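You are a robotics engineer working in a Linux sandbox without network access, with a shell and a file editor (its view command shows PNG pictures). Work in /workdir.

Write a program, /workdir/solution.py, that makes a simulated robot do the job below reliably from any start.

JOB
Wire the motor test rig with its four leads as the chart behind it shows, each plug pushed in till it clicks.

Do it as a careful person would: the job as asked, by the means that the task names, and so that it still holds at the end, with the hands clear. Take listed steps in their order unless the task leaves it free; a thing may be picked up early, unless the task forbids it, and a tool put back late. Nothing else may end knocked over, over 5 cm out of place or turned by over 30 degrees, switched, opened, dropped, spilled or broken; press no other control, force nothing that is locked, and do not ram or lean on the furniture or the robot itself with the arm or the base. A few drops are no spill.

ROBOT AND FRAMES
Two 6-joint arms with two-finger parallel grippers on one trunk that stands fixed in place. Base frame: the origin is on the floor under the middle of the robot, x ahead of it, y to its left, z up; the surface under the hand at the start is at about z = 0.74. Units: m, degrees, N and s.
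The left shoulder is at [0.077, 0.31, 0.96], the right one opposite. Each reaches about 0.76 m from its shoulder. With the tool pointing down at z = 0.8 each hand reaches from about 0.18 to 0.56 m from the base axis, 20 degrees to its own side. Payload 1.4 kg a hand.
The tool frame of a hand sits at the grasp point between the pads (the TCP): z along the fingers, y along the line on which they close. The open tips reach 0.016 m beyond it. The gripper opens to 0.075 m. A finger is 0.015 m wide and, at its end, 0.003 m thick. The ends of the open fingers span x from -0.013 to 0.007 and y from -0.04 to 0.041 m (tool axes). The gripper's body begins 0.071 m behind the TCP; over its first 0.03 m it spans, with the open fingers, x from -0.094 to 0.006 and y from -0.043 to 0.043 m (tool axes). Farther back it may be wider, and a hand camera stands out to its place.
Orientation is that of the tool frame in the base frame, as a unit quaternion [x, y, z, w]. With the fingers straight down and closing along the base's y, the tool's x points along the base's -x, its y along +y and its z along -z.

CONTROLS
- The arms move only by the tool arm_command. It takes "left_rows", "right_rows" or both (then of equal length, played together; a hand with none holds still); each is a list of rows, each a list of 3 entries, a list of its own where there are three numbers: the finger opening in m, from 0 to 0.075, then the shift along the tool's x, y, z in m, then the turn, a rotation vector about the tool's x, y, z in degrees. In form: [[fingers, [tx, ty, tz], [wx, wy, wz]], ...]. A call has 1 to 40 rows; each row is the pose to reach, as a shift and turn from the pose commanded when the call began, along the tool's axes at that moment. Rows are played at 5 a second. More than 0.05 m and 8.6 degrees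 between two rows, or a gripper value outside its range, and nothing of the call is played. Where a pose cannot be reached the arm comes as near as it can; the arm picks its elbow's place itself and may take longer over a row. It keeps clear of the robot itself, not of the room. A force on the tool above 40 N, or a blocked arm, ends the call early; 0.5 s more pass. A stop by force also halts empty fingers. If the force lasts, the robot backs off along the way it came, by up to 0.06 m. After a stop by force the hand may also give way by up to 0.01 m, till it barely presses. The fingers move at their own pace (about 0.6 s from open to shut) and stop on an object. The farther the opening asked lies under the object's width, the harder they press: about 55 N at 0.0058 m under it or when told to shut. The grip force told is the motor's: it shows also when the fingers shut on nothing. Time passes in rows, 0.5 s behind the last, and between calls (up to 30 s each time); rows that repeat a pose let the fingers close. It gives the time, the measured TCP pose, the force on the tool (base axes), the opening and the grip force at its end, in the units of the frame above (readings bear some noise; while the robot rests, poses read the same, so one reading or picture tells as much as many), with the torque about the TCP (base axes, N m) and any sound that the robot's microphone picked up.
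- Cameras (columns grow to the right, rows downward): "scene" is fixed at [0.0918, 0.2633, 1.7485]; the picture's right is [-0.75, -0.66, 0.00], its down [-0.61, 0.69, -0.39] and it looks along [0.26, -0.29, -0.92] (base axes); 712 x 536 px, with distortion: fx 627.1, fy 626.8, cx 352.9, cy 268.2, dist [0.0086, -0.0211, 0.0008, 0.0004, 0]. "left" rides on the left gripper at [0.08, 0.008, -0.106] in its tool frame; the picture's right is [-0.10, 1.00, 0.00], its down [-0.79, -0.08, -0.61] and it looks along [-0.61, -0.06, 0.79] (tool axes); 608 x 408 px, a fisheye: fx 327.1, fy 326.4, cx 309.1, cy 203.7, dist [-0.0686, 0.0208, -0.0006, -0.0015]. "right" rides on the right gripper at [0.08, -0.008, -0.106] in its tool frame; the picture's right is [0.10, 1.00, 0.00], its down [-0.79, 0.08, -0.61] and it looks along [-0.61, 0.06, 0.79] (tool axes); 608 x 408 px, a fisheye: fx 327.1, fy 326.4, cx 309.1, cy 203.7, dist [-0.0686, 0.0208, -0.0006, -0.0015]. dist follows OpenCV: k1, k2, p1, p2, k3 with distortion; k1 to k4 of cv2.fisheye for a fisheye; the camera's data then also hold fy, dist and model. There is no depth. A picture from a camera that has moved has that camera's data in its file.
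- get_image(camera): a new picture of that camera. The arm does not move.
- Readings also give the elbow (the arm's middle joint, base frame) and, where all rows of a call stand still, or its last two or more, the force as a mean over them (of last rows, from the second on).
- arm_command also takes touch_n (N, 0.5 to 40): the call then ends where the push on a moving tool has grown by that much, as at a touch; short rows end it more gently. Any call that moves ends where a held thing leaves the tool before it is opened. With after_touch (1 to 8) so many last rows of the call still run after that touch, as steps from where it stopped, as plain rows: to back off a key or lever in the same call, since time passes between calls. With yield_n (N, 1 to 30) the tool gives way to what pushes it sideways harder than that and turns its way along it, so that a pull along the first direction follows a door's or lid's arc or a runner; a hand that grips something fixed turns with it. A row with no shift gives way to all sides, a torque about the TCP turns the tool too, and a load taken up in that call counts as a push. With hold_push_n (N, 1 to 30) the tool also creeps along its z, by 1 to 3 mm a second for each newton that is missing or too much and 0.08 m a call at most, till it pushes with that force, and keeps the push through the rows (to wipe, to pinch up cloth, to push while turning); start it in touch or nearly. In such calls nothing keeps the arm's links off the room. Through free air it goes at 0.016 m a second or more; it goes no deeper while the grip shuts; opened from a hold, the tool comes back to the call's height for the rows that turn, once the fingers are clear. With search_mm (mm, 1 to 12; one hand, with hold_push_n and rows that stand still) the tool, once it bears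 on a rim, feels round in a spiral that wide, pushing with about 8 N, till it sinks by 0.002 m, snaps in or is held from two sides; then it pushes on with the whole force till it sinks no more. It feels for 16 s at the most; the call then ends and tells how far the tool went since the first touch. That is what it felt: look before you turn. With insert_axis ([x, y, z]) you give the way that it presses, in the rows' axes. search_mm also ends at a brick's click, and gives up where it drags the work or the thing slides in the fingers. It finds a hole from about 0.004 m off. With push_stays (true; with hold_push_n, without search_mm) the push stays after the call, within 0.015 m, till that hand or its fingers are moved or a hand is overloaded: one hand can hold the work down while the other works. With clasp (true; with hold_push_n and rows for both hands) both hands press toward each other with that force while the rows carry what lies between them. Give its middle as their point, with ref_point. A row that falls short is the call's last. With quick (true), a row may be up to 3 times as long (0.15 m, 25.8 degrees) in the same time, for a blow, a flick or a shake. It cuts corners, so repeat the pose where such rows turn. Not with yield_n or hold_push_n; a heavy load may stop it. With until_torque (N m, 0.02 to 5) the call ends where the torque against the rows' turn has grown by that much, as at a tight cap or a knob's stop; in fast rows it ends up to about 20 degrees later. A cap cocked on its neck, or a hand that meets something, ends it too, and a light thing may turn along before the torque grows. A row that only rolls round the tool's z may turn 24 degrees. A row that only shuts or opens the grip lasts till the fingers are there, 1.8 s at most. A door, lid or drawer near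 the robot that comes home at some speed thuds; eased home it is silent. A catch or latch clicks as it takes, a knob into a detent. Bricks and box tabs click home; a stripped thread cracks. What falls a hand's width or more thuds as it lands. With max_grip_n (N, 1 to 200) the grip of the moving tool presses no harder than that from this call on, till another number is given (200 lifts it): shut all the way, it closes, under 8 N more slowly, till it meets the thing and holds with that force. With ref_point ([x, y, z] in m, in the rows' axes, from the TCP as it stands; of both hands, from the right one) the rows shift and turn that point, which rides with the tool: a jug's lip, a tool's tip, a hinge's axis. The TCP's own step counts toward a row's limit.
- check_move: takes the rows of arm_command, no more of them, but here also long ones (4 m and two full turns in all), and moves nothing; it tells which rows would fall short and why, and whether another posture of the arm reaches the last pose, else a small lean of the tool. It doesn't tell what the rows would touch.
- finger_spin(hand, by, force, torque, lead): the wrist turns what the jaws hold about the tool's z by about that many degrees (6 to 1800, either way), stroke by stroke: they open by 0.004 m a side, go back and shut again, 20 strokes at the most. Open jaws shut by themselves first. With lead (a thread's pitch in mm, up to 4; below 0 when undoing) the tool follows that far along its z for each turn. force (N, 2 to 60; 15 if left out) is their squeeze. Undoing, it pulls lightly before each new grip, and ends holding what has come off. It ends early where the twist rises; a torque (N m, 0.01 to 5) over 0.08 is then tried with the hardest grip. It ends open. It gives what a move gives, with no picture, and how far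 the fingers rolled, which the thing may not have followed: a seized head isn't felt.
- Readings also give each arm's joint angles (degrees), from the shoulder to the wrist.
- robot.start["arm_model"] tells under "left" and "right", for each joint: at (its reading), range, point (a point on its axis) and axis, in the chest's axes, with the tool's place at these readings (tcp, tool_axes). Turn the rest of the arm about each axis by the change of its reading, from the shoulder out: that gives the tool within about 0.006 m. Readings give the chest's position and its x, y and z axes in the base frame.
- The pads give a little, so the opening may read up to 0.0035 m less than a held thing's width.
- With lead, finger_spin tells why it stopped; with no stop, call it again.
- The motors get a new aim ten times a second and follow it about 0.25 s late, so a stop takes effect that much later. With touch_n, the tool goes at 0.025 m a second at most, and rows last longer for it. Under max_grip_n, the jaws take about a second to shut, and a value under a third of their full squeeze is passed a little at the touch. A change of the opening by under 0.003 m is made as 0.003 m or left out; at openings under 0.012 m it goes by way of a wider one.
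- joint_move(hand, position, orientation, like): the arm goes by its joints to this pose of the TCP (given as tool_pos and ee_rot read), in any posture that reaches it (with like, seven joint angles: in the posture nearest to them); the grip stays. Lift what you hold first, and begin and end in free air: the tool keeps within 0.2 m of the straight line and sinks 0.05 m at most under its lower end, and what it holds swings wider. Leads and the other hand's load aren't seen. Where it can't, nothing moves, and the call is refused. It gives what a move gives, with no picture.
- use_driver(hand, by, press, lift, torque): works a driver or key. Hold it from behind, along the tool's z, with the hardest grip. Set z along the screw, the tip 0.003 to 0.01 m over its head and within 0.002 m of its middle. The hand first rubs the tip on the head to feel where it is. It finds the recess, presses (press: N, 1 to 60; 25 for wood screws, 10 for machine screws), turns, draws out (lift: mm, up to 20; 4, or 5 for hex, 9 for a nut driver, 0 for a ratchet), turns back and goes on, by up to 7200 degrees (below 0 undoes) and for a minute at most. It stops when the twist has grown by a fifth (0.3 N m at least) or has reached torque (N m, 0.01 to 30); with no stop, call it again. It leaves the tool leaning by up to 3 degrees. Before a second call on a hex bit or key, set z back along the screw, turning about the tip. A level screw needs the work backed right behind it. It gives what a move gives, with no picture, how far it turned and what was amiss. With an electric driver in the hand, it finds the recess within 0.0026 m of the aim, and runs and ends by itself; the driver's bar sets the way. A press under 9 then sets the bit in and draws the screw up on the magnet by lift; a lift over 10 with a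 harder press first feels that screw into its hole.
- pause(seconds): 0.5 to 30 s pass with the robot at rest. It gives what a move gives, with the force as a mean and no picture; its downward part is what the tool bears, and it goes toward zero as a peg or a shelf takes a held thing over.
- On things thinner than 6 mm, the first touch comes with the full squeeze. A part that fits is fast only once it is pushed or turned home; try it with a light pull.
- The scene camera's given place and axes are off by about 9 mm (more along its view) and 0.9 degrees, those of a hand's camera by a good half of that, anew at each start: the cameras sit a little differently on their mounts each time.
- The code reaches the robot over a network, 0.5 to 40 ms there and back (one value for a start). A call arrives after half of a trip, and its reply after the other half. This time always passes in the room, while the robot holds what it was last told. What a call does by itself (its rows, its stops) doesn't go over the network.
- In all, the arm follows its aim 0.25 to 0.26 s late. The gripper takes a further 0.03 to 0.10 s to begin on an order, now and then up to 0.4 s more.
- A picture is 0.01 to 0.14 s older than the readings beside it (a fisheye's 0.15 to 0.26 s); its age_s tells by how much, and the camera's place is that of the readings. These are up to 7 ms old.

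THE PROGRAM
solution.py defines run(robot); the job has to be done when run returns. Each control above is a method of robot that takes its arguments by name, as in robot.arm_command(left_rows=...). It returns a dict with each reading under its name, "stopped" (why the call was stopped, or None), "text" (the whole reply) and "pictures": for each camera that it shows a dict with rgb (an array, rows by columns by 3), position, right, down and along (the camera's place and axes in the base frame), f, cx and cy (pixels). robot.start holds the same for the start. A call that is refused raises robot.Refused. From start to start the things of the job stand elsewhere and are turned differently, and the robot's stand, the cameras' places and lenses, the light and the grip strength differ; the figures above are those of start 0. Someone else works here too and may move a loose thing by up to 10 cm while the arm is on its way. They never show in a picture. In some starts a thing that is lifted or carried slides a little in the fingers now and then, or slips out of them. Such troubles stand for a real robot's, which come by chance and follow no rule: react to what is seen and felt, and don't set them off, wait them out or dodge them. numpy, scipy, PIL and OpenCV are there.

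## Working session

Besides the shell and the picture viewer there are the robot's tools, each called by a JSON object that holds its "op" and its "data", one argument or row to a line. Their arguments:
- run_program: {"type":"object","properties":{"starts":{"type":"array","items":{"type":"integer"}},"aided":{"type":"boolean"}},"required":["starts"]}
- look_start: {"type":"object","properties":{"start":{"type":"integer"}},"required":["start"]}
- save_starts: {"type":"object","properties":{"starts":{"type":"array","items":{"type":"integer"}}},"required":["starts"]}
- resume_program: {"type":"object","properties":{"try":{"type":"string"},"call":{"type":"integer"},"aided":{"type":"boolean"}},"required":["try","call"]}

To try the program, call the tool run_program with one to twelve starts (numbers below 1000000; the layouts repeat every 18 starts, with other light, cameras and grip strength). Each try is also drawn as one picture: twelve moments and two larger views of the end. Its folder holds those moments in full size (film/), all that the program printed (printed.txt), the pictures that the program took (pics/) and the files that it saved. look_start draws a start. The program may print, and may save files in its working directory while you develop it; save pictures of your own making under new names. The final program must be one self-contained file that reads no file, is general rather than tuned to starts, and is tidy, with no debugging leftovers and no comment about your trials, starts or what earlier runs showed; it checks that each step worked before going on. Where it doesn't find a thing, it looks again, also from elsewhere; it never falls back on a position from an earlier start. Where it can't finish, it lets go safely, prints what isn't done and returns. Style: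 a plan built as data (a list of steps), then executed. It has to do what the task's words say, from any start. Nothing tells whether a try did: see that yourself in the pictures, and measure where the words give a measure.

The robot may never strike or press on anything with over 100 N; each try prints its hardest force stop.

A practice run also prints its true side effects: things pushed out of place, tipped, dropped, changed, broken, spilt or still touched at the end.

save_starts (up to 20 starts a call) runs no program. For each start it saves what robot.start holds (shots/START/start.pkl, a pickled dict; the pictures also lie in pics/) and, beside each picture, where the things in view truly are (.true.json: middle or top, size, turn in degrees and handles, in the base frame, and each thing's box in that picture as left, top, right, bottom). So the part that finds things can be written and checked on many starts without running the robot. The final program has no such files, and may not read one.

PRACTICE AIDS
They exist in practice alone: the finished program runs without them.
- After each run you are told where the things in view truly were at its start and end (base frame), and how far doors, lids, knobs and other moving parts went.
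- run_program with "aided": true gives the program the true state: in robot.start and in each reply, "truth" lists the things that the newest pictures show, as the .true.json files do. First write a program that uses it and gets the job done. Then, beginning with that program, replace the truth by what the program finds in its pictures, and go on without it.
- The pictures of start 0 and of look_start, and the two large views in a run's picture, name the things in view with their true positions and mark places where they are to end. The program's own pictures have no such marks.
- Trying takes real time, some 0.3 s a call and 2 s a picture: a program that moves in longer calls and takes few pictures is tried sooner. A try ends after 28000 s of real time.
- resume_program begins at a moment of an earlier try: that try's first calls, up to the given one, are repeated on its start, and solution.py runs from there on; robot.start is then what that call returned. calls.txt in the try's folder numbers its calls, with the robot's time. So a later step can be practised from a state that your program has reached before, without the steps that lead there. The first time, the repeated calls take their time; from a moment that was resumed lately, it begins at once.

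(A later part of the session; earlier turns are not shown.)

View /workdir/view/a.png

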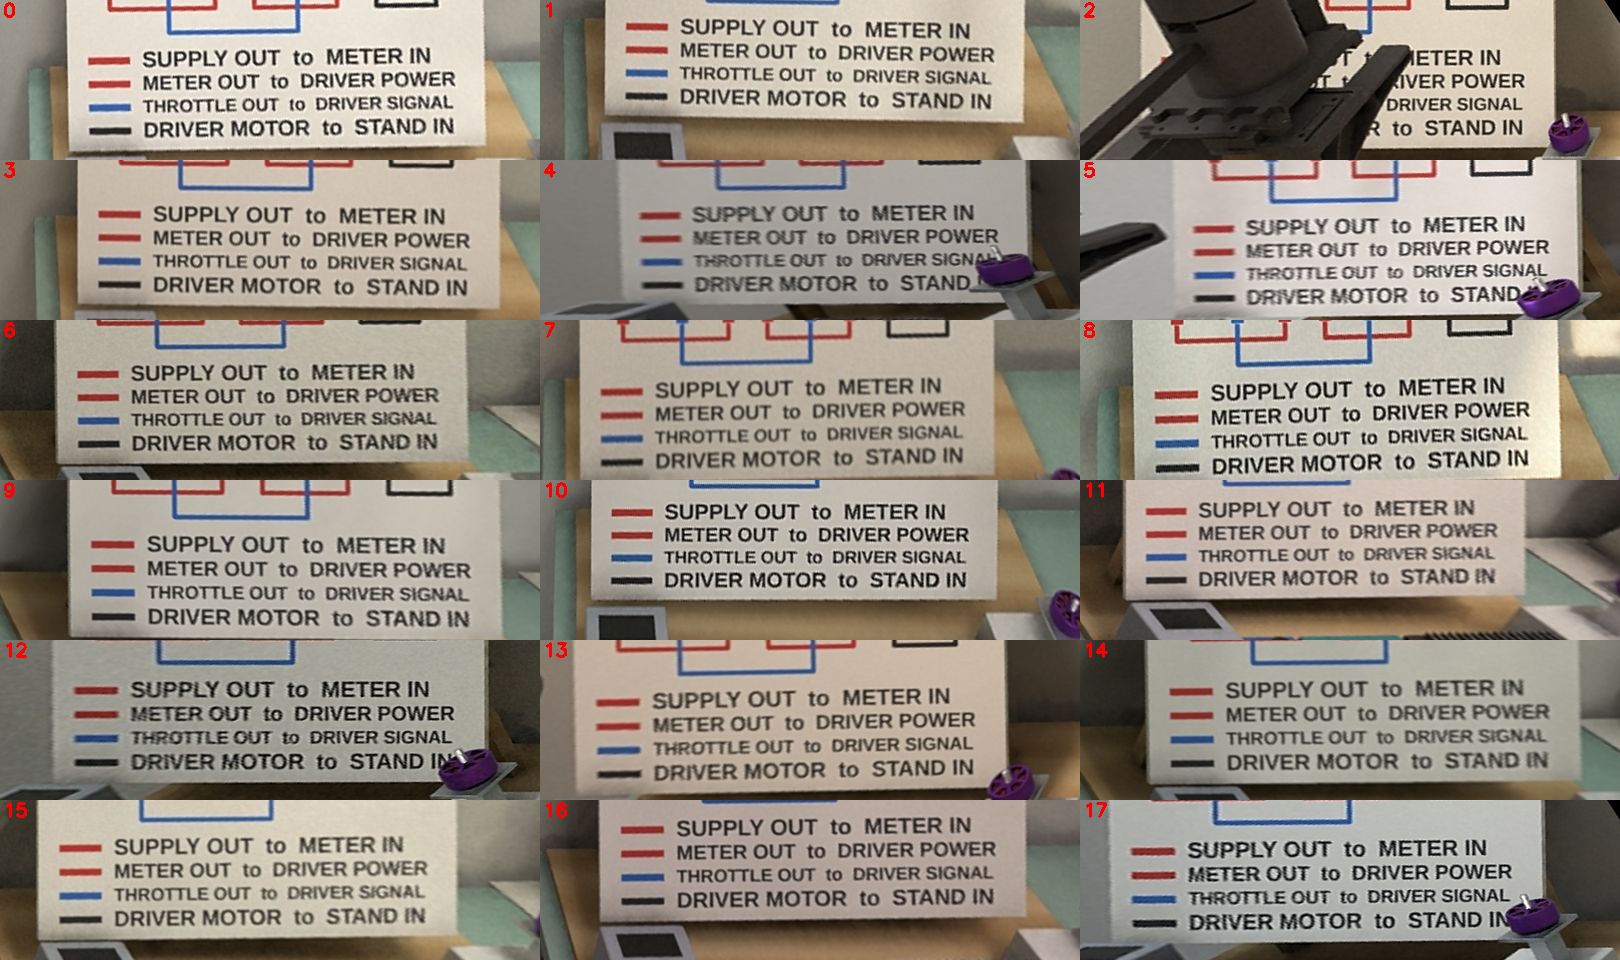

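{"op": "run_program", "data": {
  "starts": [1000,1001,1002,1003,1004,1005,1006,1007,1008,1009,1010,1011]
}}

```text
start 1000: the program ran to its end; ended at 538 s after 297 calls; force stops 0; side effects: none; picture: runs/038_start1000/film.png
truly, at the start (base frame, m): red lead middle [0.272, -0.013, 0.743]; red lead plug middle [0.353, 0.059, 0.745], turned -64.0 degrees; red lead plug middle [0.379, 0.007, 0.745], turned -64.0 degrees; red lead middle [0.292, -0.268, 0.743]; red lead plug middle [0.392, -0.226, 0.745], turned -83.0 degrees; red lead plug middle [0.399, -0.283, 0.745], turned -83.0 degrees; blue lead middle [0.325, -0.114, 0.743]; blue lead plug middle [0.43, -0.078, 0.746], turned -86.0 degrees; blue lead plug middle [0.434, -0.136, 0.746], turned -86.0 degrees; black lead middle [0.307, 0.178, 0.743]; black lead plug middle [0.41, 0.21, 0.745], turned -88.0 degrees; black lead plug middle [0.412, 0.152, 0.745], turned -88.0 degrees; arm board middle [0.397, -0.425, 0.748], turned -90.0 degrees; orange motor arm middle [0.3, -0.423, 0.771], turned -88.0 degrees; blue motor arm middle [0.365, -0.423, 0.771], turned -89.0 degrees; orange motor arm middle [0.429, -0.423, 0.771], turned -91.0 degrees
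truly, at the end (base frame, m): red lead middle [0.377, 0.117, 0.768]; red lead plug middle [0.477, 0.185, 0.782], turned -89.0 degrees; red lead plug middle [0.477, 0.051, 0.782], turned -90.0 degrees; red lead middle [0.375, -0.052, 0.771]; red lead plug middle [0.477, 0.001, 0.782], turned -90.0 degrees; red lead plug middle [0.477, -0.104, 0.782], turned -90.0 degrees; blue lead middle [0.379, 0.029, 0.769]; blue lead plug middle [0.479, 0.11, 0.782], turned -90.0 degrees; blue lead plug middle [0.479, -0.054, 0.782], turned -90.0 degrees; black lead middle [0.373, -0.191, 0.773]; black lead plug middle [0.477, -0.154, 0.782], turned -92.0 degrees; black lead plug middle [0.477, -0.23, 0.783], turned -90.0 degrees; orange motor arm middle [0.3, -0.423, 0.771], turned -88.0 degrees; blue motor arm middle [0.365, -0.423, 0.771], turned -89.0 degrees; orange motor arm middle [0.429, -0.423, 0.771], turned -91.0 degrees; arm board middle [0.397, -0.425, 0.748], turned -90.0 degrees
All eight plugs have clicked home.

start 1001: the program ran to its end; ended at 1358 s after 720 calls; force stops 0; side effects: none; picture: runs/038_start1001/film.png
truly, at the start (base frame, m): red lead middle [0.308, 0.076, 0.743]; red lead plug middle [0.418, 0.061, 0.745], turned -119.0 degrees; red lead plug middle [0.39, 0.01, 0.745], turned -119.0 degrees; red lead middle [0.299, -0.231, 0.743]; red lead plug middle [0.407, -0.237, 0.745], turned -109.0 degrees; red lead plug middle [0.389, -0.292, 0.745], turned -109.0 degrees; blue lead middle [0.292, -0.078, 0.743]; blue lead plug middle [0.395, -0.037, 0.746], turned -83.0 degrees; blue lead plug middle [0.402, -0.094, 0.746], turned -83.0 degrees; black lead middle [0.24, 0.156, 0.743]; black lead plug middle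 [0.347, 0.175, 0.745], turned -96.0 degrees; black lead plug middle [0.341, 0.117, 0.745], turned -96.0 degrees; arm board middle [0.397, -0.425, 0.748], turned -90.0 degrees; orange motor arm middle [0.3, -0.423, 0.771], turned -88.0 degrees; blue motor arm middle [0.365, -0.423, 0.771], turned -89.0 degrees; orange motor arm middle [0.429, -0.423, 0.771], turned -91.0 degrees
truly, at the end (base frame, m): red lead middle [0.38, -0.024, 0.764]; red lead plug middle [0.477, -0.104, 0.782], turned 90.0 degrees; red lead plug middle [0.476, 0.05, 0.781], turned 92.0 degrees; red lead middle [0.388, 0.091, 0.763]; red lead plug middle [0.477, 0.185, 0.782], turned -90.0 degrees; red lead plug middle [0.477, 0.001, 0.782], turned -90.0 degrees; blue lead middle [0.387, 0.025, 0.769]; blue lead plug middle [0.479, -0.054, 0.782], turned -92.0 degrees; blue lead plug middle [0.479, 0.11, 0.782], turned -90.0 degrees; black lead middle [0.372, -0.191, 0.773]; black lead plug middle [0.477, -0.154, 0.782], turned -90.0 degrees; black lead plug middle [0.475, -0.23, 0.783], turned -91.0 degrees; orange motor arm middle [0.3, -0.423, 0.771], turned -88.0 degrees; blue motor arm middle [0.365, -0.423, 0.771], turned -89.0 degrees; orange motor arm middle [0.429, -0.423, 0.771], turned -91.0 degrees; arm board middle [0.397, -0.425, 0.748], turned -90.0 degrees
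Setback: the fingers don't hold the plug as they should
Setback: the fingers don't hold the plug as they should
Setback: something keeps the fingers from getting down beside the plug
Setback: the fingers don't hold the plug as they should
Setback: the fingers don't hold the plug as they should
Setback: something keeps the fingers from getting down beside the plug
Setback: the plug isn't where it was seen
All eight plugs have clicked home.

start 1002: the program ran to its end; ended at 520 s after 292 calls; force stops 0; side effects: none; picture: runs/038_start1002/film.png
truly, at the start (base frame, m): red lead middle [0.304, -0.005, 0.743]; red lead plug middle [0.397, 0.048, 0.745], turned -75.0 degrees; red lead plug middle [0.411, -0.004, 0.745], turned -74.0 degrees; red lead middle [0.263, -0.217, 0.743]; red lead plug middle [0.369, -0.194, 0.745], turned -93.0 degrees; red lead plug middle [0.366, -0.251, 0.745], turned -93.0 degrees; blue lead middle [0.333, -0.088, 0.743]; blue lead plug middle [0.438, -0.052, 0.746], turned -81.0 degrees; blue lead plug middle [0.441, -0.109, 0.746], turned -88.0 degrees; black lead middle [0.302, 0.156, 0.743]; black lead plug middle [0.408, 0.176, 0.745], turned -95.0 degrees; black lead plug middle [0.403, 0.118, 0.745], turned -95.0 degrees; orange motor arm middle [0.3, -0.423, 0.771], turned -88.0 degrees; arm board middle [0.397, -0.425, 0.748], turned -90.0 degrees; blue motor arm middle [0.365, -0.423, 0.771], turned -89.0 degrees; orange motor arm middle [0.429, -0.423, 0.771], turned -91.0 degrees
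truly, at the end (base frame, m): red lead middle [0.377, 0.118, 0.769]; red lead plug middle [0.477, 0.185, 0.782], turned -90.0 degrees; red lead plug middle [0.477, 0.051, 0.782], turned -90.0 degrees; red lead middle [0.375, -0.052, 0.771]; red lead plug middle [0.477, 0.001, 0.782], turned -90.0 degrees; red lead plug middle [0.477, -0.104, 0.782], turned -90.0 degrees; blue lead middle [0.379, 0.03, 0.769]; blue lead plug middle [0.479, 0.11, 0.782], turned -90.0 degrees; blue lead plug middle [0.479, -0.054, 0.782], turned -90.0 degrees; black lead middle [0.374, -0.192, 0.77]; black lead plug middle [0.477, -0.154, 0.782], turned -90.0 degrees; black lead plug middle [0.477, -0.23, 0.782], turned -90.0 degrees; orange motor arm middle [0.3, -0.423, 0.771], turned -88.0 degrees; blue motor arm middle [0.365, -0.423, 0.771], turned -89.0 degrees; orange motor arm middle [0.429, -0.423, 0.771], turned -91.0 degrees; arm board middle [0.397, -0.425, 0.748], turned -90.0 degrees
All eight plugs have clicked home.

start 1003: the program ran to its end; ended at 581 s after 325 calls; force stops 1, the hardest at 40 N; side effects: none; picture: runs/038_start1003/film.png
truly, at the start (base frame, m): red lead middle [0.324, 0.015, 0.745]; red lead plug middle [0.427, 0.044, 0.745], turned -90.0 degrees; red lead plug middle [0.429, -0.013, 0.746], turned -90.0 degrees; red lead middle [0.256, -0.24, 0.743]; red lead plug middle [0.353, -0.192, 0.745], turned -80.0 degrees; red lead plug middle [0.364, -0.249, 0.745], turned -80.0 degrees; blue lead middle [0.303, -0.042, 0.743]; blue lead plug middle [0.411, -0.068, 0.746], turned -118.0 degrees; blue lead plug middle [0.383, -0.119, 0.746], turned -119.0 degrees; black lead middle [0.285, 0.135, 0.743];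 black lead plug middle [0.392, 0.146, 0.745], turned -100.0 degrees; black lead plug middle [0.383, 0.089, 0.745], turned -100.0 degrees; arm board middle [0.397, -0.425, 0.748], turned -90.0 degrees; orange motor arm middle [0.3, -0.423, 0.771], turned -88.0 degrees; blue motor arm middle [0.365, -0.423, 0.771], turned -89.0 degrees; orange motor arm middle [0.429, -0.423, 0.771], turned -91.0 degrees
truly, at the end (base frame, m): red lead middle [0.377, 0.118, 0.769]; red lead plug middle [0.477, 0.185, 0.782], turned -89.0 degrees; red lead plug middle [0.477, 0.051, 0.782], turned -91.0 degrees; red lead middle [0.375, -0.052, 0.771]; red lead plug middle [0.477, 0.001, 0.782], turned -90.0 degrees; red lead plug middle [0.477, -0.104, 0.782], turned -90.0 degrees; blue lead middle [0.379, 0.03, 0.77]; blue lead plug middle [0.479, 0.11, 0.782], turned -90.0 degrees; blue lead plug middle [0.479, -0.054, 0.782], turned -91.0 degrees; black lead middle [0.374, -0.192, 0.77]; black lead plug middle [0.477, -0.154, 0.782], turned -90.0 degrees; black lead plug middle [0.477, -0.23, 0.782], turned -90.0 degrees; orange motor arm middle [0.3, -0.423, 0.771], turned -88.0 degrees; blue motor arm middle [0.365, -0.423, 0.771], turned -89.0 degrees; orange motor arm middle [0.429, -0.423, 0.771], turned -91.0 degrees; arm board middle [0.397, -0.425, 0.748], turned -90.0 degrees
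All eight plugs have clicked home.

start 1004: the program ran to its end; ended at 585 s after 330 calls; force stops 0; side effects: none; picture: runs/038_start1004/film.png
truly, at the start (base frame, m): red lead middle [0.305, 0.035, 0.743]; red lead plug middle [0.411, 0.058, 0.745], turned -93.0 degrees; red lead plug middle [0.408, 0.0, 0.745], turned -93.0 degrees; red lead middle [0.285, -0.252, 0.743]; red lead plug middle [0.354, -0.169, 0.745], turned -55.0 degrees; red lead plug middle [0.387, -0.216, 0.745], turned -55.0 degrees; blue lead middle [0.319, -0.124, 0.743]; blue lead plug middle [0.419, -0.077, 0.746], turned -80.0 degrees; blue lead plug middle [0.429, -0.134, 0.746], turned -80.0 degrees; black lead middle [0.328, 0.19, 0.743]; black lead plug middle [0.428, 0.23, 0.745], turned -84.0 degrees; black lead plug middle [0.434, 0.173, 0.745], turned -84.0 degrees; arm board middle [0.397, -0.425, 0.748], turned -90.0 degrees; orange motor arm middle [0.3, -0.423, 0.771], turned -88.0 degrees; blue motor arm middle [0.365, -0.423, 0.771], turned -89.0 degrees; orange motor arm middle [0.429, -0.423, 0.771], turned -91.0 degrees
truly, at the end (base frame, m): red lead middle [0.377, 0.118, 0.769]; red lead plug middle [0.477, 0.185, 0.782], turned -89.0 degrees; red lead plug middle [0.477, 0.051, 0.782], turned -90.0 degrees; red lead middle [0.375, -0.053, 0.771]; red lead plug middle [0.477, 0.001, 0.782], turned -90.0 degrees; red lead plug middle [0.477, -0.104, 0.782], turned -90.0 degrees; blue lead middle [0.379, 0.029, 0.77]; blue lead plug middle [0.479, 0.11, 0.782], turned -90.0 degrees; blue lead plug middle [0.479, -0.054, 0.782], turned -90.0 degrees; black lead middle [0.374, -0.191, 0.767]; black lead plug middle [0.477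, -0.154, 0.782], turned -90.0 degrees; black lead plug middle [0.477, -0.23, 0.781], turned -90.0 degrees; orange motor arm middle [0.3, -0.423, 0.771], turned -88.0 degrees; blue motor arm middle [0.365, -0.423, 0.771], turned -89.0 degrees; orange motor arm middle [0.429, -0.423, 0.771], turned -91.0 degrees; arm board middle [0.397, -0.425, 0.748], turned -90.0 degrees
Setback: the fingers don't hold the plug as they should
All eight plugs have clicked home.

start 1005: the program ran to its end; ended at 718 s after 409 calls; force stops 0; side effects: none; picture: runs/038_start1005/film.png
truly, at the start (base frame, m): red lead middle [0.293, 0.036, 0.743]; red lead plug middle [0.402, 0.041, 0.745], turned -103.0 degrees; red lead plug middle [0.387, -0.015, 0.745], turned -102.0 degrees; red lead middle [0.311, -0.257, 0.743]; red lead plug middle [0.409, -0.211, 0.745], turned -80.0 degrees; red lead plug middle [0.419, -0.268, 0.745], turned -80.0 degrees; blue lead middle [0.312, -0.074, 0.743]; blue lead plug middle [0.422, -0.089, 0.746], turned -113.0 degrees; blue lead plug middle [0.399, -0.142, 0.746], turned -113.0 degrees; black lead middle [0.295, 0.139, 0.743]; black lead plug middle [0.383, 0.2, 0.745], turned -72.0 degrees; black lead plug middle [0.404, 0.146, 0.745], turned -71.0 degrees; arm board middle [0.397, -0.425, 0.748], turned -90.0 degrees; orange motor arm middle [0.3, -0.423, 0.771], turned -88.0 degrees; blue motor arm middle [0.365, -0.423, 0.771], turned -89.0 degrees; orange motor arm middle [0.429, -0.423, 0.771], turned -91.0 degrees
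truly, at the end (base frame, m): red lead middle [0.377, 0.117, 0.769]; red lead plug middle [0.477, 0.185, 0.782], turned -89.0 degrees; red lead plug middle [0.477, 0.051, 0.782], turned -90.0 degrees; red lead middle [0.375, -0.052, 0.772]; red lead plug middle [0.477, 0.001, 0.782], turned -89.0 degrees; red lead plug middle [0.477, -0.104, 0.782], turned -90.0 degrees; blue lead middle [0.379, 0.03, 0.769]; blue lead plug middle [0.479, 0.11, 0.782], turned -90.0 degrees; blue lead plug middle [0.479, -0.054, 0.782], turned -90.0 degrees; black lead middle [0.374, -0.192, 0.768]; black lead plug middle [0.477, -0.154, 0.781], turned -90.0 degrees; black lead plug middle [0.477, -0.23, 0.782], turned -90.0 degrees; orange motor arm middle [0.3, -0.423, 0.771], turned -88.0 degrees; blue motor arm middle [0.365, -0.423, 0.771], turned -89.0 degrees; orange motor arm middle [0.429, -0.423, 0.771], turned -91.0 degrees; arm board middle [0.397, -0.425, 0.748], turned -90.0 degrees
Setback: the right arm was stopped
Setback: the fingers don't hold the plug as they should
Setback: something keeps the fingers from getting down beside the plug
All eight plugs have clicked home.

start 1006: the program ran to its end; ended at 586 s after 314 calls; force stops 0; side effects: none; picture: runs/038_start1006/film.png
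truly, at the start (base frame, m): red lead middle [0.352, 0.115, 0.743]; red lead plug middle [0.457, 0.144, 0.745], turned -91.0 degrees; red lead plug middle [0.456, 0.086, 0.745], turned -90.0 degrees; red lead middle [0.307, -0.072, 0.745]; red lead plug middle [0.415, -0.081, 0.746], turned -110.0 degrees; red lead plug middle [0.393, -0.138, 0.745], turned -112.0 degrees; blue lead middle [0.337, -0.043, 0.743]; blue lead plug middle [0.421, 0.03, 0.746], turned -64.0 degrees; blue lead plug middle [0.446, -0.022, 0.746], turned -64.0 degrees; black lead middle [0.376, 0.265, 0.743]; black lead plug middle [0.479, 0.301, 0.745], turned -87.0 degrees; black lead plug middle [0.482, 0.243, 0.745], turned -86.0 degrees; orange motor arm middle [0.35, -0.323, 0.771], turned -88.0 degrees; arm board middle [0.447, -0.325, 0.748], turned -90.0 degrees; blue motor arm middle [0.415, -0.323, 0.771], turned -89.0 degrees; orange motor arm middle [0.479, -0.323, 0.771], turned -91.0 degrees
truly, at the end (base frame, m): red lead middle [0.433, 0.196, 0.769]; red lead plug middle [0.527, 0.285, 0.782], turned -90.0 degrees; red lead plug middle [0.527, 0.151, 0.782], turned -90.0 degrees; red lead middle [0.425, 0.048, 0.771]; red lead plug middle [0.527, 0.101, 0.782], turned -90.0 degrees; red lead plug middle [0.527, -0.004, 0.782], turned -90.0 degrees; blue lead middle [0.439, 0.15, 0.766]; blue lead plug middle [0.529, 0.046, 0.782], turned -91.0 degrees; blue lead plug middle [0.529, 0.21, 0.782], turned -90.0 degrees; black lead middle [0.424, -0.092, 0.769]; black lead plug middle [0.527, -0.054, 0.782], turned -90.0 degrees; black lead plug middle [0.527, -0.13, 0.782], turned -90.0 degrees; orange motor arm middle [0.35, -0.323, 0.771], turned -88.0 degrees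; blue motor arm middle [0.415, -0.323, 0.771], turned -89.0 degrees; orange motor arm middle [0.479, -0.323, 0.771], turned -91.0 degrees; arm board middle [0.447, -0.325, 0.748], turned -90.0 degrees
All eight plugs have clicked home.

start 1007: the program ran to its end; ended at 595 s after 340 calls; force stops 0; side effects: none; picture: runs/038_start1007/film.png
truly, at the start (base frame, m): red lead middle [0.294, -0.001, 0.743]; red lead plug middle [0.396, 0.034, 0.745], turned -87.0 degrees; red lead plug middle [0.4, -0.024, 0.745], turned -87.0 degrees; red lead middle [0.311, -0.227, 0.743]; red lead plug middle [0.402, -0.168, 0.745], turned -72.0 degrees; red lead plug middle [0.419, -0.223, 0.745], turned -72.0 degrees; blue lead middle [0.31, -0.093, 0.743]; blue lead plug middle [0.417, -0.063, 0.746], turned -89.0 degrees; blue lead plug middle [0.418, -0.121, 0.746], turned -89.0 degrees; black lead middle [0.287, 0.224, 0.743]; black lead plug middle [0.395, 0.219, 0.745], turned -108.0 degrees; black lead plug middle [0.376, 0.164, 0.745], turned -108.0 degrees; arm board middle [0.397, -0.425, 0.748], turned -90.0 degrees; orange motor arm middle [0.3, -0.423, 0.771], turned -88.0 degrees; blue motor arm middle [0.365, -0.423, 0.771], turned -89.0 degrees; orange motor arm middle [0.429, -0.423, 0.771], turned -91.0 degrees
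truly, at the end (base frame, m): red lead middle [0.377, 0.117, 0.769]; red lead plug middle [0.477, 0.185, 0.782], turned -89.0 degrees; red lead plug middle [0.477, 0.051, 0.782], turned -90.0 degrees; red lead middle [0.375, -0.052, 0.771]; red lead plug middle [0.477, 0.001, 0.782], turned -90.0 degrees; red lead plug middle [0.477, -0.104, 0.782], turned -90.0 degrees; blue lead middle [0.379, 0.03, 0.769]; blue lead plug middle [0.479, 0.11, 0.782], turned -90.0 degrees; blue lead plug middle [0.479, -0.054, 0.782], turned -90.0 degrees; black lead middle [0.374, -0.192, 0.77]; black lead plug middle [0.477, -0.154, 0.782], turned -90.0 degrees; black lead plug middle [0.477, -0.23, 0.782], turned -90.0 degrees; orange motor arm middle [0.3, -0.423, 0.771], turned -88.0 degrees; blue motor arm middle [0.365, -0.423, 0.771], turned -89.0 degrees; orange motor arm middle [0.429, -0.423, 0.771], turned -91.0 degrees; arm board middle [0.397, -0.425, 0.748], turned -90.0 degrees
Setback: something keeps the fingers from getting down beside the plug
All eight plugs have clicked home.

start 1008: the program ran to its end; ended at 602 s after 342 calls; force stops 0; side effects: none; picture: runs/038_start1008/film.png
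truly, at the start (base frame, m): red lead middle [0.333, 0.035, 0.743]; red lead plug middle [0.436, 0.068, 0.745], turned -87.0 degrees; red lead plug middle [0.438, 0.01, 0.745], turned -87.0 degrees; red lead middle [0.285, -0.237, 0.743]; red lead plug middle [0.392, -0.221, 0.745], turned -97.0 degrees; red lead plug middle [0.385, -0.279, 0.745], turned -97.0 degrees; blue lead middle [0.269, -0.138, 0.743]; blue lead plug middle [0.37, -0.094, 0.746], turned -82.0 degrees; blue lead plug middle [0.379, -0.152, 0.746], turned -82.0 degrees; black lead middle [0.272, 0.209, 0.743]; black lead plug middle [0.38, 0.202, 0.745], turned -110.0 degrees; black lead plug middle [0.361, 0.147, 0.745], turned -109.0 degrees; arm board middle [0.397, -0.425, 0.748], turned -90.0 degrees; orange motor arm middle [0.3, -0.423, 0.771], turned -88.0 degrees; blue motor arm middle [0.365, -0.423, 0.771], turned -89.0 degrees; orange motor arm middle [0.429, -0.423, 0.771], turned -91.0 degrees
truly, at the end (base frame, m): red lead middle [0.377, 0.116, 0.77]; red lead plug middle [0.476, 0.184, 0.782], turned -88.0 degrees; red lead plug middle [0.477, 0.051, 0.782], turned -90.0 degrees; red lead middle [0.375, -0.051, 0.77]; red lead plug middle [0.477, 0.001, 0.782], turned -90.0 degrees; red lead plug middle [0.477, -0.104, 0.782], turned -90.0 degrees; blue lead middle [0.379, 0.03, 0.77]; blue lead plug middle [0.479, 0.11, 0.782], turned -90.0 degrees; blue lead plug middle [0.479, -0.054, 0.782], turned -90.0 degrees; black lead middle [0.376, -0.189, 0.764]; black lead plug middle [0.477, -0.154, 0.782], turned -90.0 degrees; black lead plug middle [0.477, -0.23, 0.782], turned -90.0 degrees; orange motor arm middle [0.3, -0.423, 0.771], turned -88.0 degrees; blue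 motor arm middle [0.365, -0.423, 0.771], turned -89.0 degrees; orange motor arm middle [0.429, -0.423, 0.771], turned -91.0 degrees; arm board middle [0.397, -0.425, 0.748], turned -90.0 degrees
All eight plugs have clicked home.

start 1009: the program ran to its end; ended at 522 s after 283 calls; force stops 0; side effects: none; picture: runs/038_start1009/film.png
truly, at the start (base frame, m): red lead middle [0.337, -0.01, 0.746]; red lead plug middle [0.44, -0.012, 0.745], turned -106.0 degrees; red lead plug middle [0.438, -0.037, 0.745], turned -91.0 degrees; red lead middle [0.3, -0.347, 0.743]; red lead plug middle [0.388, -0.292, 0.745], turned -67.0 degrees; red lead plug middle [0.411, -0.345, 0.745], turned -67.0 degrees; blue lead middle [0.317, -0.149, 0.743]; blue lead plug middle [0.427, -0.15, 0.746], turned -105.0 degrees; blue lead plug middle [0.412, -0.206, 0.746], turned -105.0 degrees; black lead middle [0.327, 0.06, 0.746]; black lead plug middle [0.408, 0.127, 0.745], turned -65.0 degrees; black lead plug middle [0.423, 0.101, 0.746], turned -53.0 degrees; arm board middle [0.397, -0.475, 0.748], turned -90.0 degrees; orange motor arm middle [0.3, -0.473, 0.771], turned -88.0 degrees; blue motor arm middle [0.365, -0.473, 0.771], turned -89.0 degrees; orange motor arm middle [0.429, -0.473, 0.771], turned -91.0 degrees
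truly, at the end (base frame, m): red lead middle [0.377, 0.068, 0.768]; red lead plug middle [0.477, 0.135, 0.782], turned -90.0 degrees; red lead plug middle [0.477, 0.001, 0.782], turned -90.0 degrees; red lead middle [0.376, -0.092, 0.771]; red lead plug middle [0.477, -0.049, 0.782], turned -90.0 degrees; red lead plug middle [0.477, -0.154, 0.782], turned -90.0 degrees; blue lead middle [0.38, -0.02, 0.769]; blue lead plug middle [0.479, 0.06, 0.782], turned -90.0 degrees; blue lead plug middle [0.479, -0.104, 0.782], turned -90.0 degrees; black lead middle [0.374, -0.242, 0.77]; black lead plug middle [0.477, -0.204, 0.782], turned -90.0 degrees; black lead plug middle [0.477, -0.28, 0.782], turned -90.0 degrees; orange motor arm middle [0.3, -0.473, 0.771], turned -88.0 degrees; blue motor arm middle [0.365, -0.473, 0.771], turned -89.0 degrees; orange motor arm middle [0.429, -0.473, 0.771], turned -91.0 degrees; arm board middle [0.397, -0.475, 0.748], turned -90.0 degrees
All eight plugs have clicked home.

start 1010: the program ran to its end; ended at 572 s after 323 calls; force stops 0; side effects: none; picture: runs/038_start1010/film.png
truly, at the start (base frame, m): red lead middle [0.271, 0.01, 0.743]; red lead plug middle [0.379, 0.015, 0.745], turned -102.0 degrees; red lead plug middle [0.368, -0.037, 0.745], turned -100.0 degrees; red lead middle [0.25, -0.212, 0.743]; red lead plug middle [0.356, -0.23, 0.745], turned -115.0 degrees; red lead plug middle [0.331, -0.283, 0.745], turned -115.0 degrees; blue lead middle [0.29, -0.077, 0.743]; blue lead plug middle [0.397, -0.107, 0.746], turned -119.0 degrees; blue lead plug middle [0.366, -0.156, 0.746], turned -122.0 degrees; black lead middle [0.315, 0.134, 0.743]; black lead plug middle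 [0.42, 0.159, 0.745], turned -92.0 degrees; black lead plug middle [0.418, 0.101, 0.745], turned -92.0 degrees; arm board middle [0.397, -0.475, 0.748], turned -90.0 degrees; orange motor arm middle [0.3, -0.473, 0.771], turned -88.0 degrees; blue motor arm middle [0.365, -0.473, 0.771], turned -89.0 degrees; orange motor arm middle [0.429, -0.473, 0.771], turned -91.0 degrees
truly, at the end (base frame, m): red lead middle [0.377, 0.068, 0.768]; red lead plug middle [0.477, 0.135, 0.782], turned -90.0 degrees; red lead plug middle [0.477, 0.001, 0.782], turned -90.0 degrees; red lead middle [0.374, -0.102, 0.774]; red lead plug middle [0.477, -0.049, 0.782], turned -90.0 degrees; red lead plug middle [0.477, -0.154, 0.783], turned -90.0 degrees; blue lead middle [0.379, -0.02, 0.769]; blue lead plug middle [0.479, 0.06, 0.782], turned -90.0 degrees; blue lead plug middle [0.479, -0.104, 0.782], turned -90.0 degrees; black lead middle [0.374, -0.241, 0.771]; black lead plug middle [0.477, -0.204, 0.782], turned -91.0 degrees; black lead plug middle [0.477, -0.28, 0.782], turned -90.0 degrees; orange motor arm middle [0.3, -0.473, 0.771], turned -88.0 degrees; blue motor arm middle [0.365, -0.473, 0.771], turned -89.0 degrees; arm board middle [0.397, -0.475, 0.748], turned -90.0 degrees; orange motor arm middle [0.429, -0.473, 0.771], turned -91.0 degrees
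All eight plugs have clicked home.

start 1011: the program ran to its end; ended at 643 s after 353 calls; force stops 0; side effects: none; picture: runs/038_start1011/film.png
truly, at the start (base frame, m): red lead middle [0.359, 0.077, 0.746]; red lead plug middle [0.432, 0.157, 0.745], turned -59.0 degrees; red lead plug middle [0.463, 0.108, 0.746], turned -58.0 degrees; red lead middle [0.363, -0.074, 0.743]; red lead plug middle [0.471, -0.078, 0.745], turned -107.0 degrees; red lead plug middle [0.454, -0.133, 0.745], turned -107.0 degrees; blue lead middle [0.361, 0.041, 0.743]; blue lead plug middle [0.473, 0.052, 0.746], turned -97.0 degrees; blue lead plug middle [0.46, -0.003, 0.746], turned -98.0 degrees; black lead middle [0.374, 0.216, 0.743]; black lead plug middle [0.467, 0.271, 0.745], turned -75.0 degrees; black lead plug middle [0.482, 0.215, 0.745], turned -75.0 degrees; orange motor arm middle [0.35, -0.323, 0.771], turned -88.0 degrees; blue motor arm middle [0.415, -0.323, 0.771], turned -89.0 degrees; arm board middle [0.447, -0.325, 0.748], turned -90.0 degrees; orange motor arm middle [0.479, -0.323, 0.771], turned -91.0 degrees
truly, at the end (base frame, m): red lead middle [0.427, 0.218, 0.768]; red lead plug middle [0.527, 0.285, 0.782], turned -90.0 degrees; red lead plug middle [0.527, 0.151, 0.782], turned -91.0 degrees; red lead middle [0.425, 0.048, 0.771]; red lead plug middle [0.527, 0.101, 0.782], turned -90.0 degrees; red lead plug middle [0.527, -0.004, 0.782], turned -90.0 degrees; blue lead middle [0.429, 0.13, 0.77]; blue lead plug middle [0.529, 0.21, 0.782], turned -90.0 degrees; blue lead plug middle [0.529, 0.046, 0.782], turned -90.0 degrees; black lead middle [0.424, -0.092, 0.769]; black lead plug middle [0.527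, -0.054, 0.782], turned -90.0 degrees; black lead plug middle [0.527, -0.13, 0.782], turned -90.0 degrees; orange motor arm middle [0.35, -0.323, 0.771], turned -88.0 degrees; blue motor arm middle [0.415, -0.323, 0.771], turned -89.0 degrees; orange motor arm middle [0.479, -0.323, 0.771], turned -91.0 degrees; arm board middle [0.447, -0.325, 0.748], turned -90.0 degrees
All eight plugs have clicked home.
```

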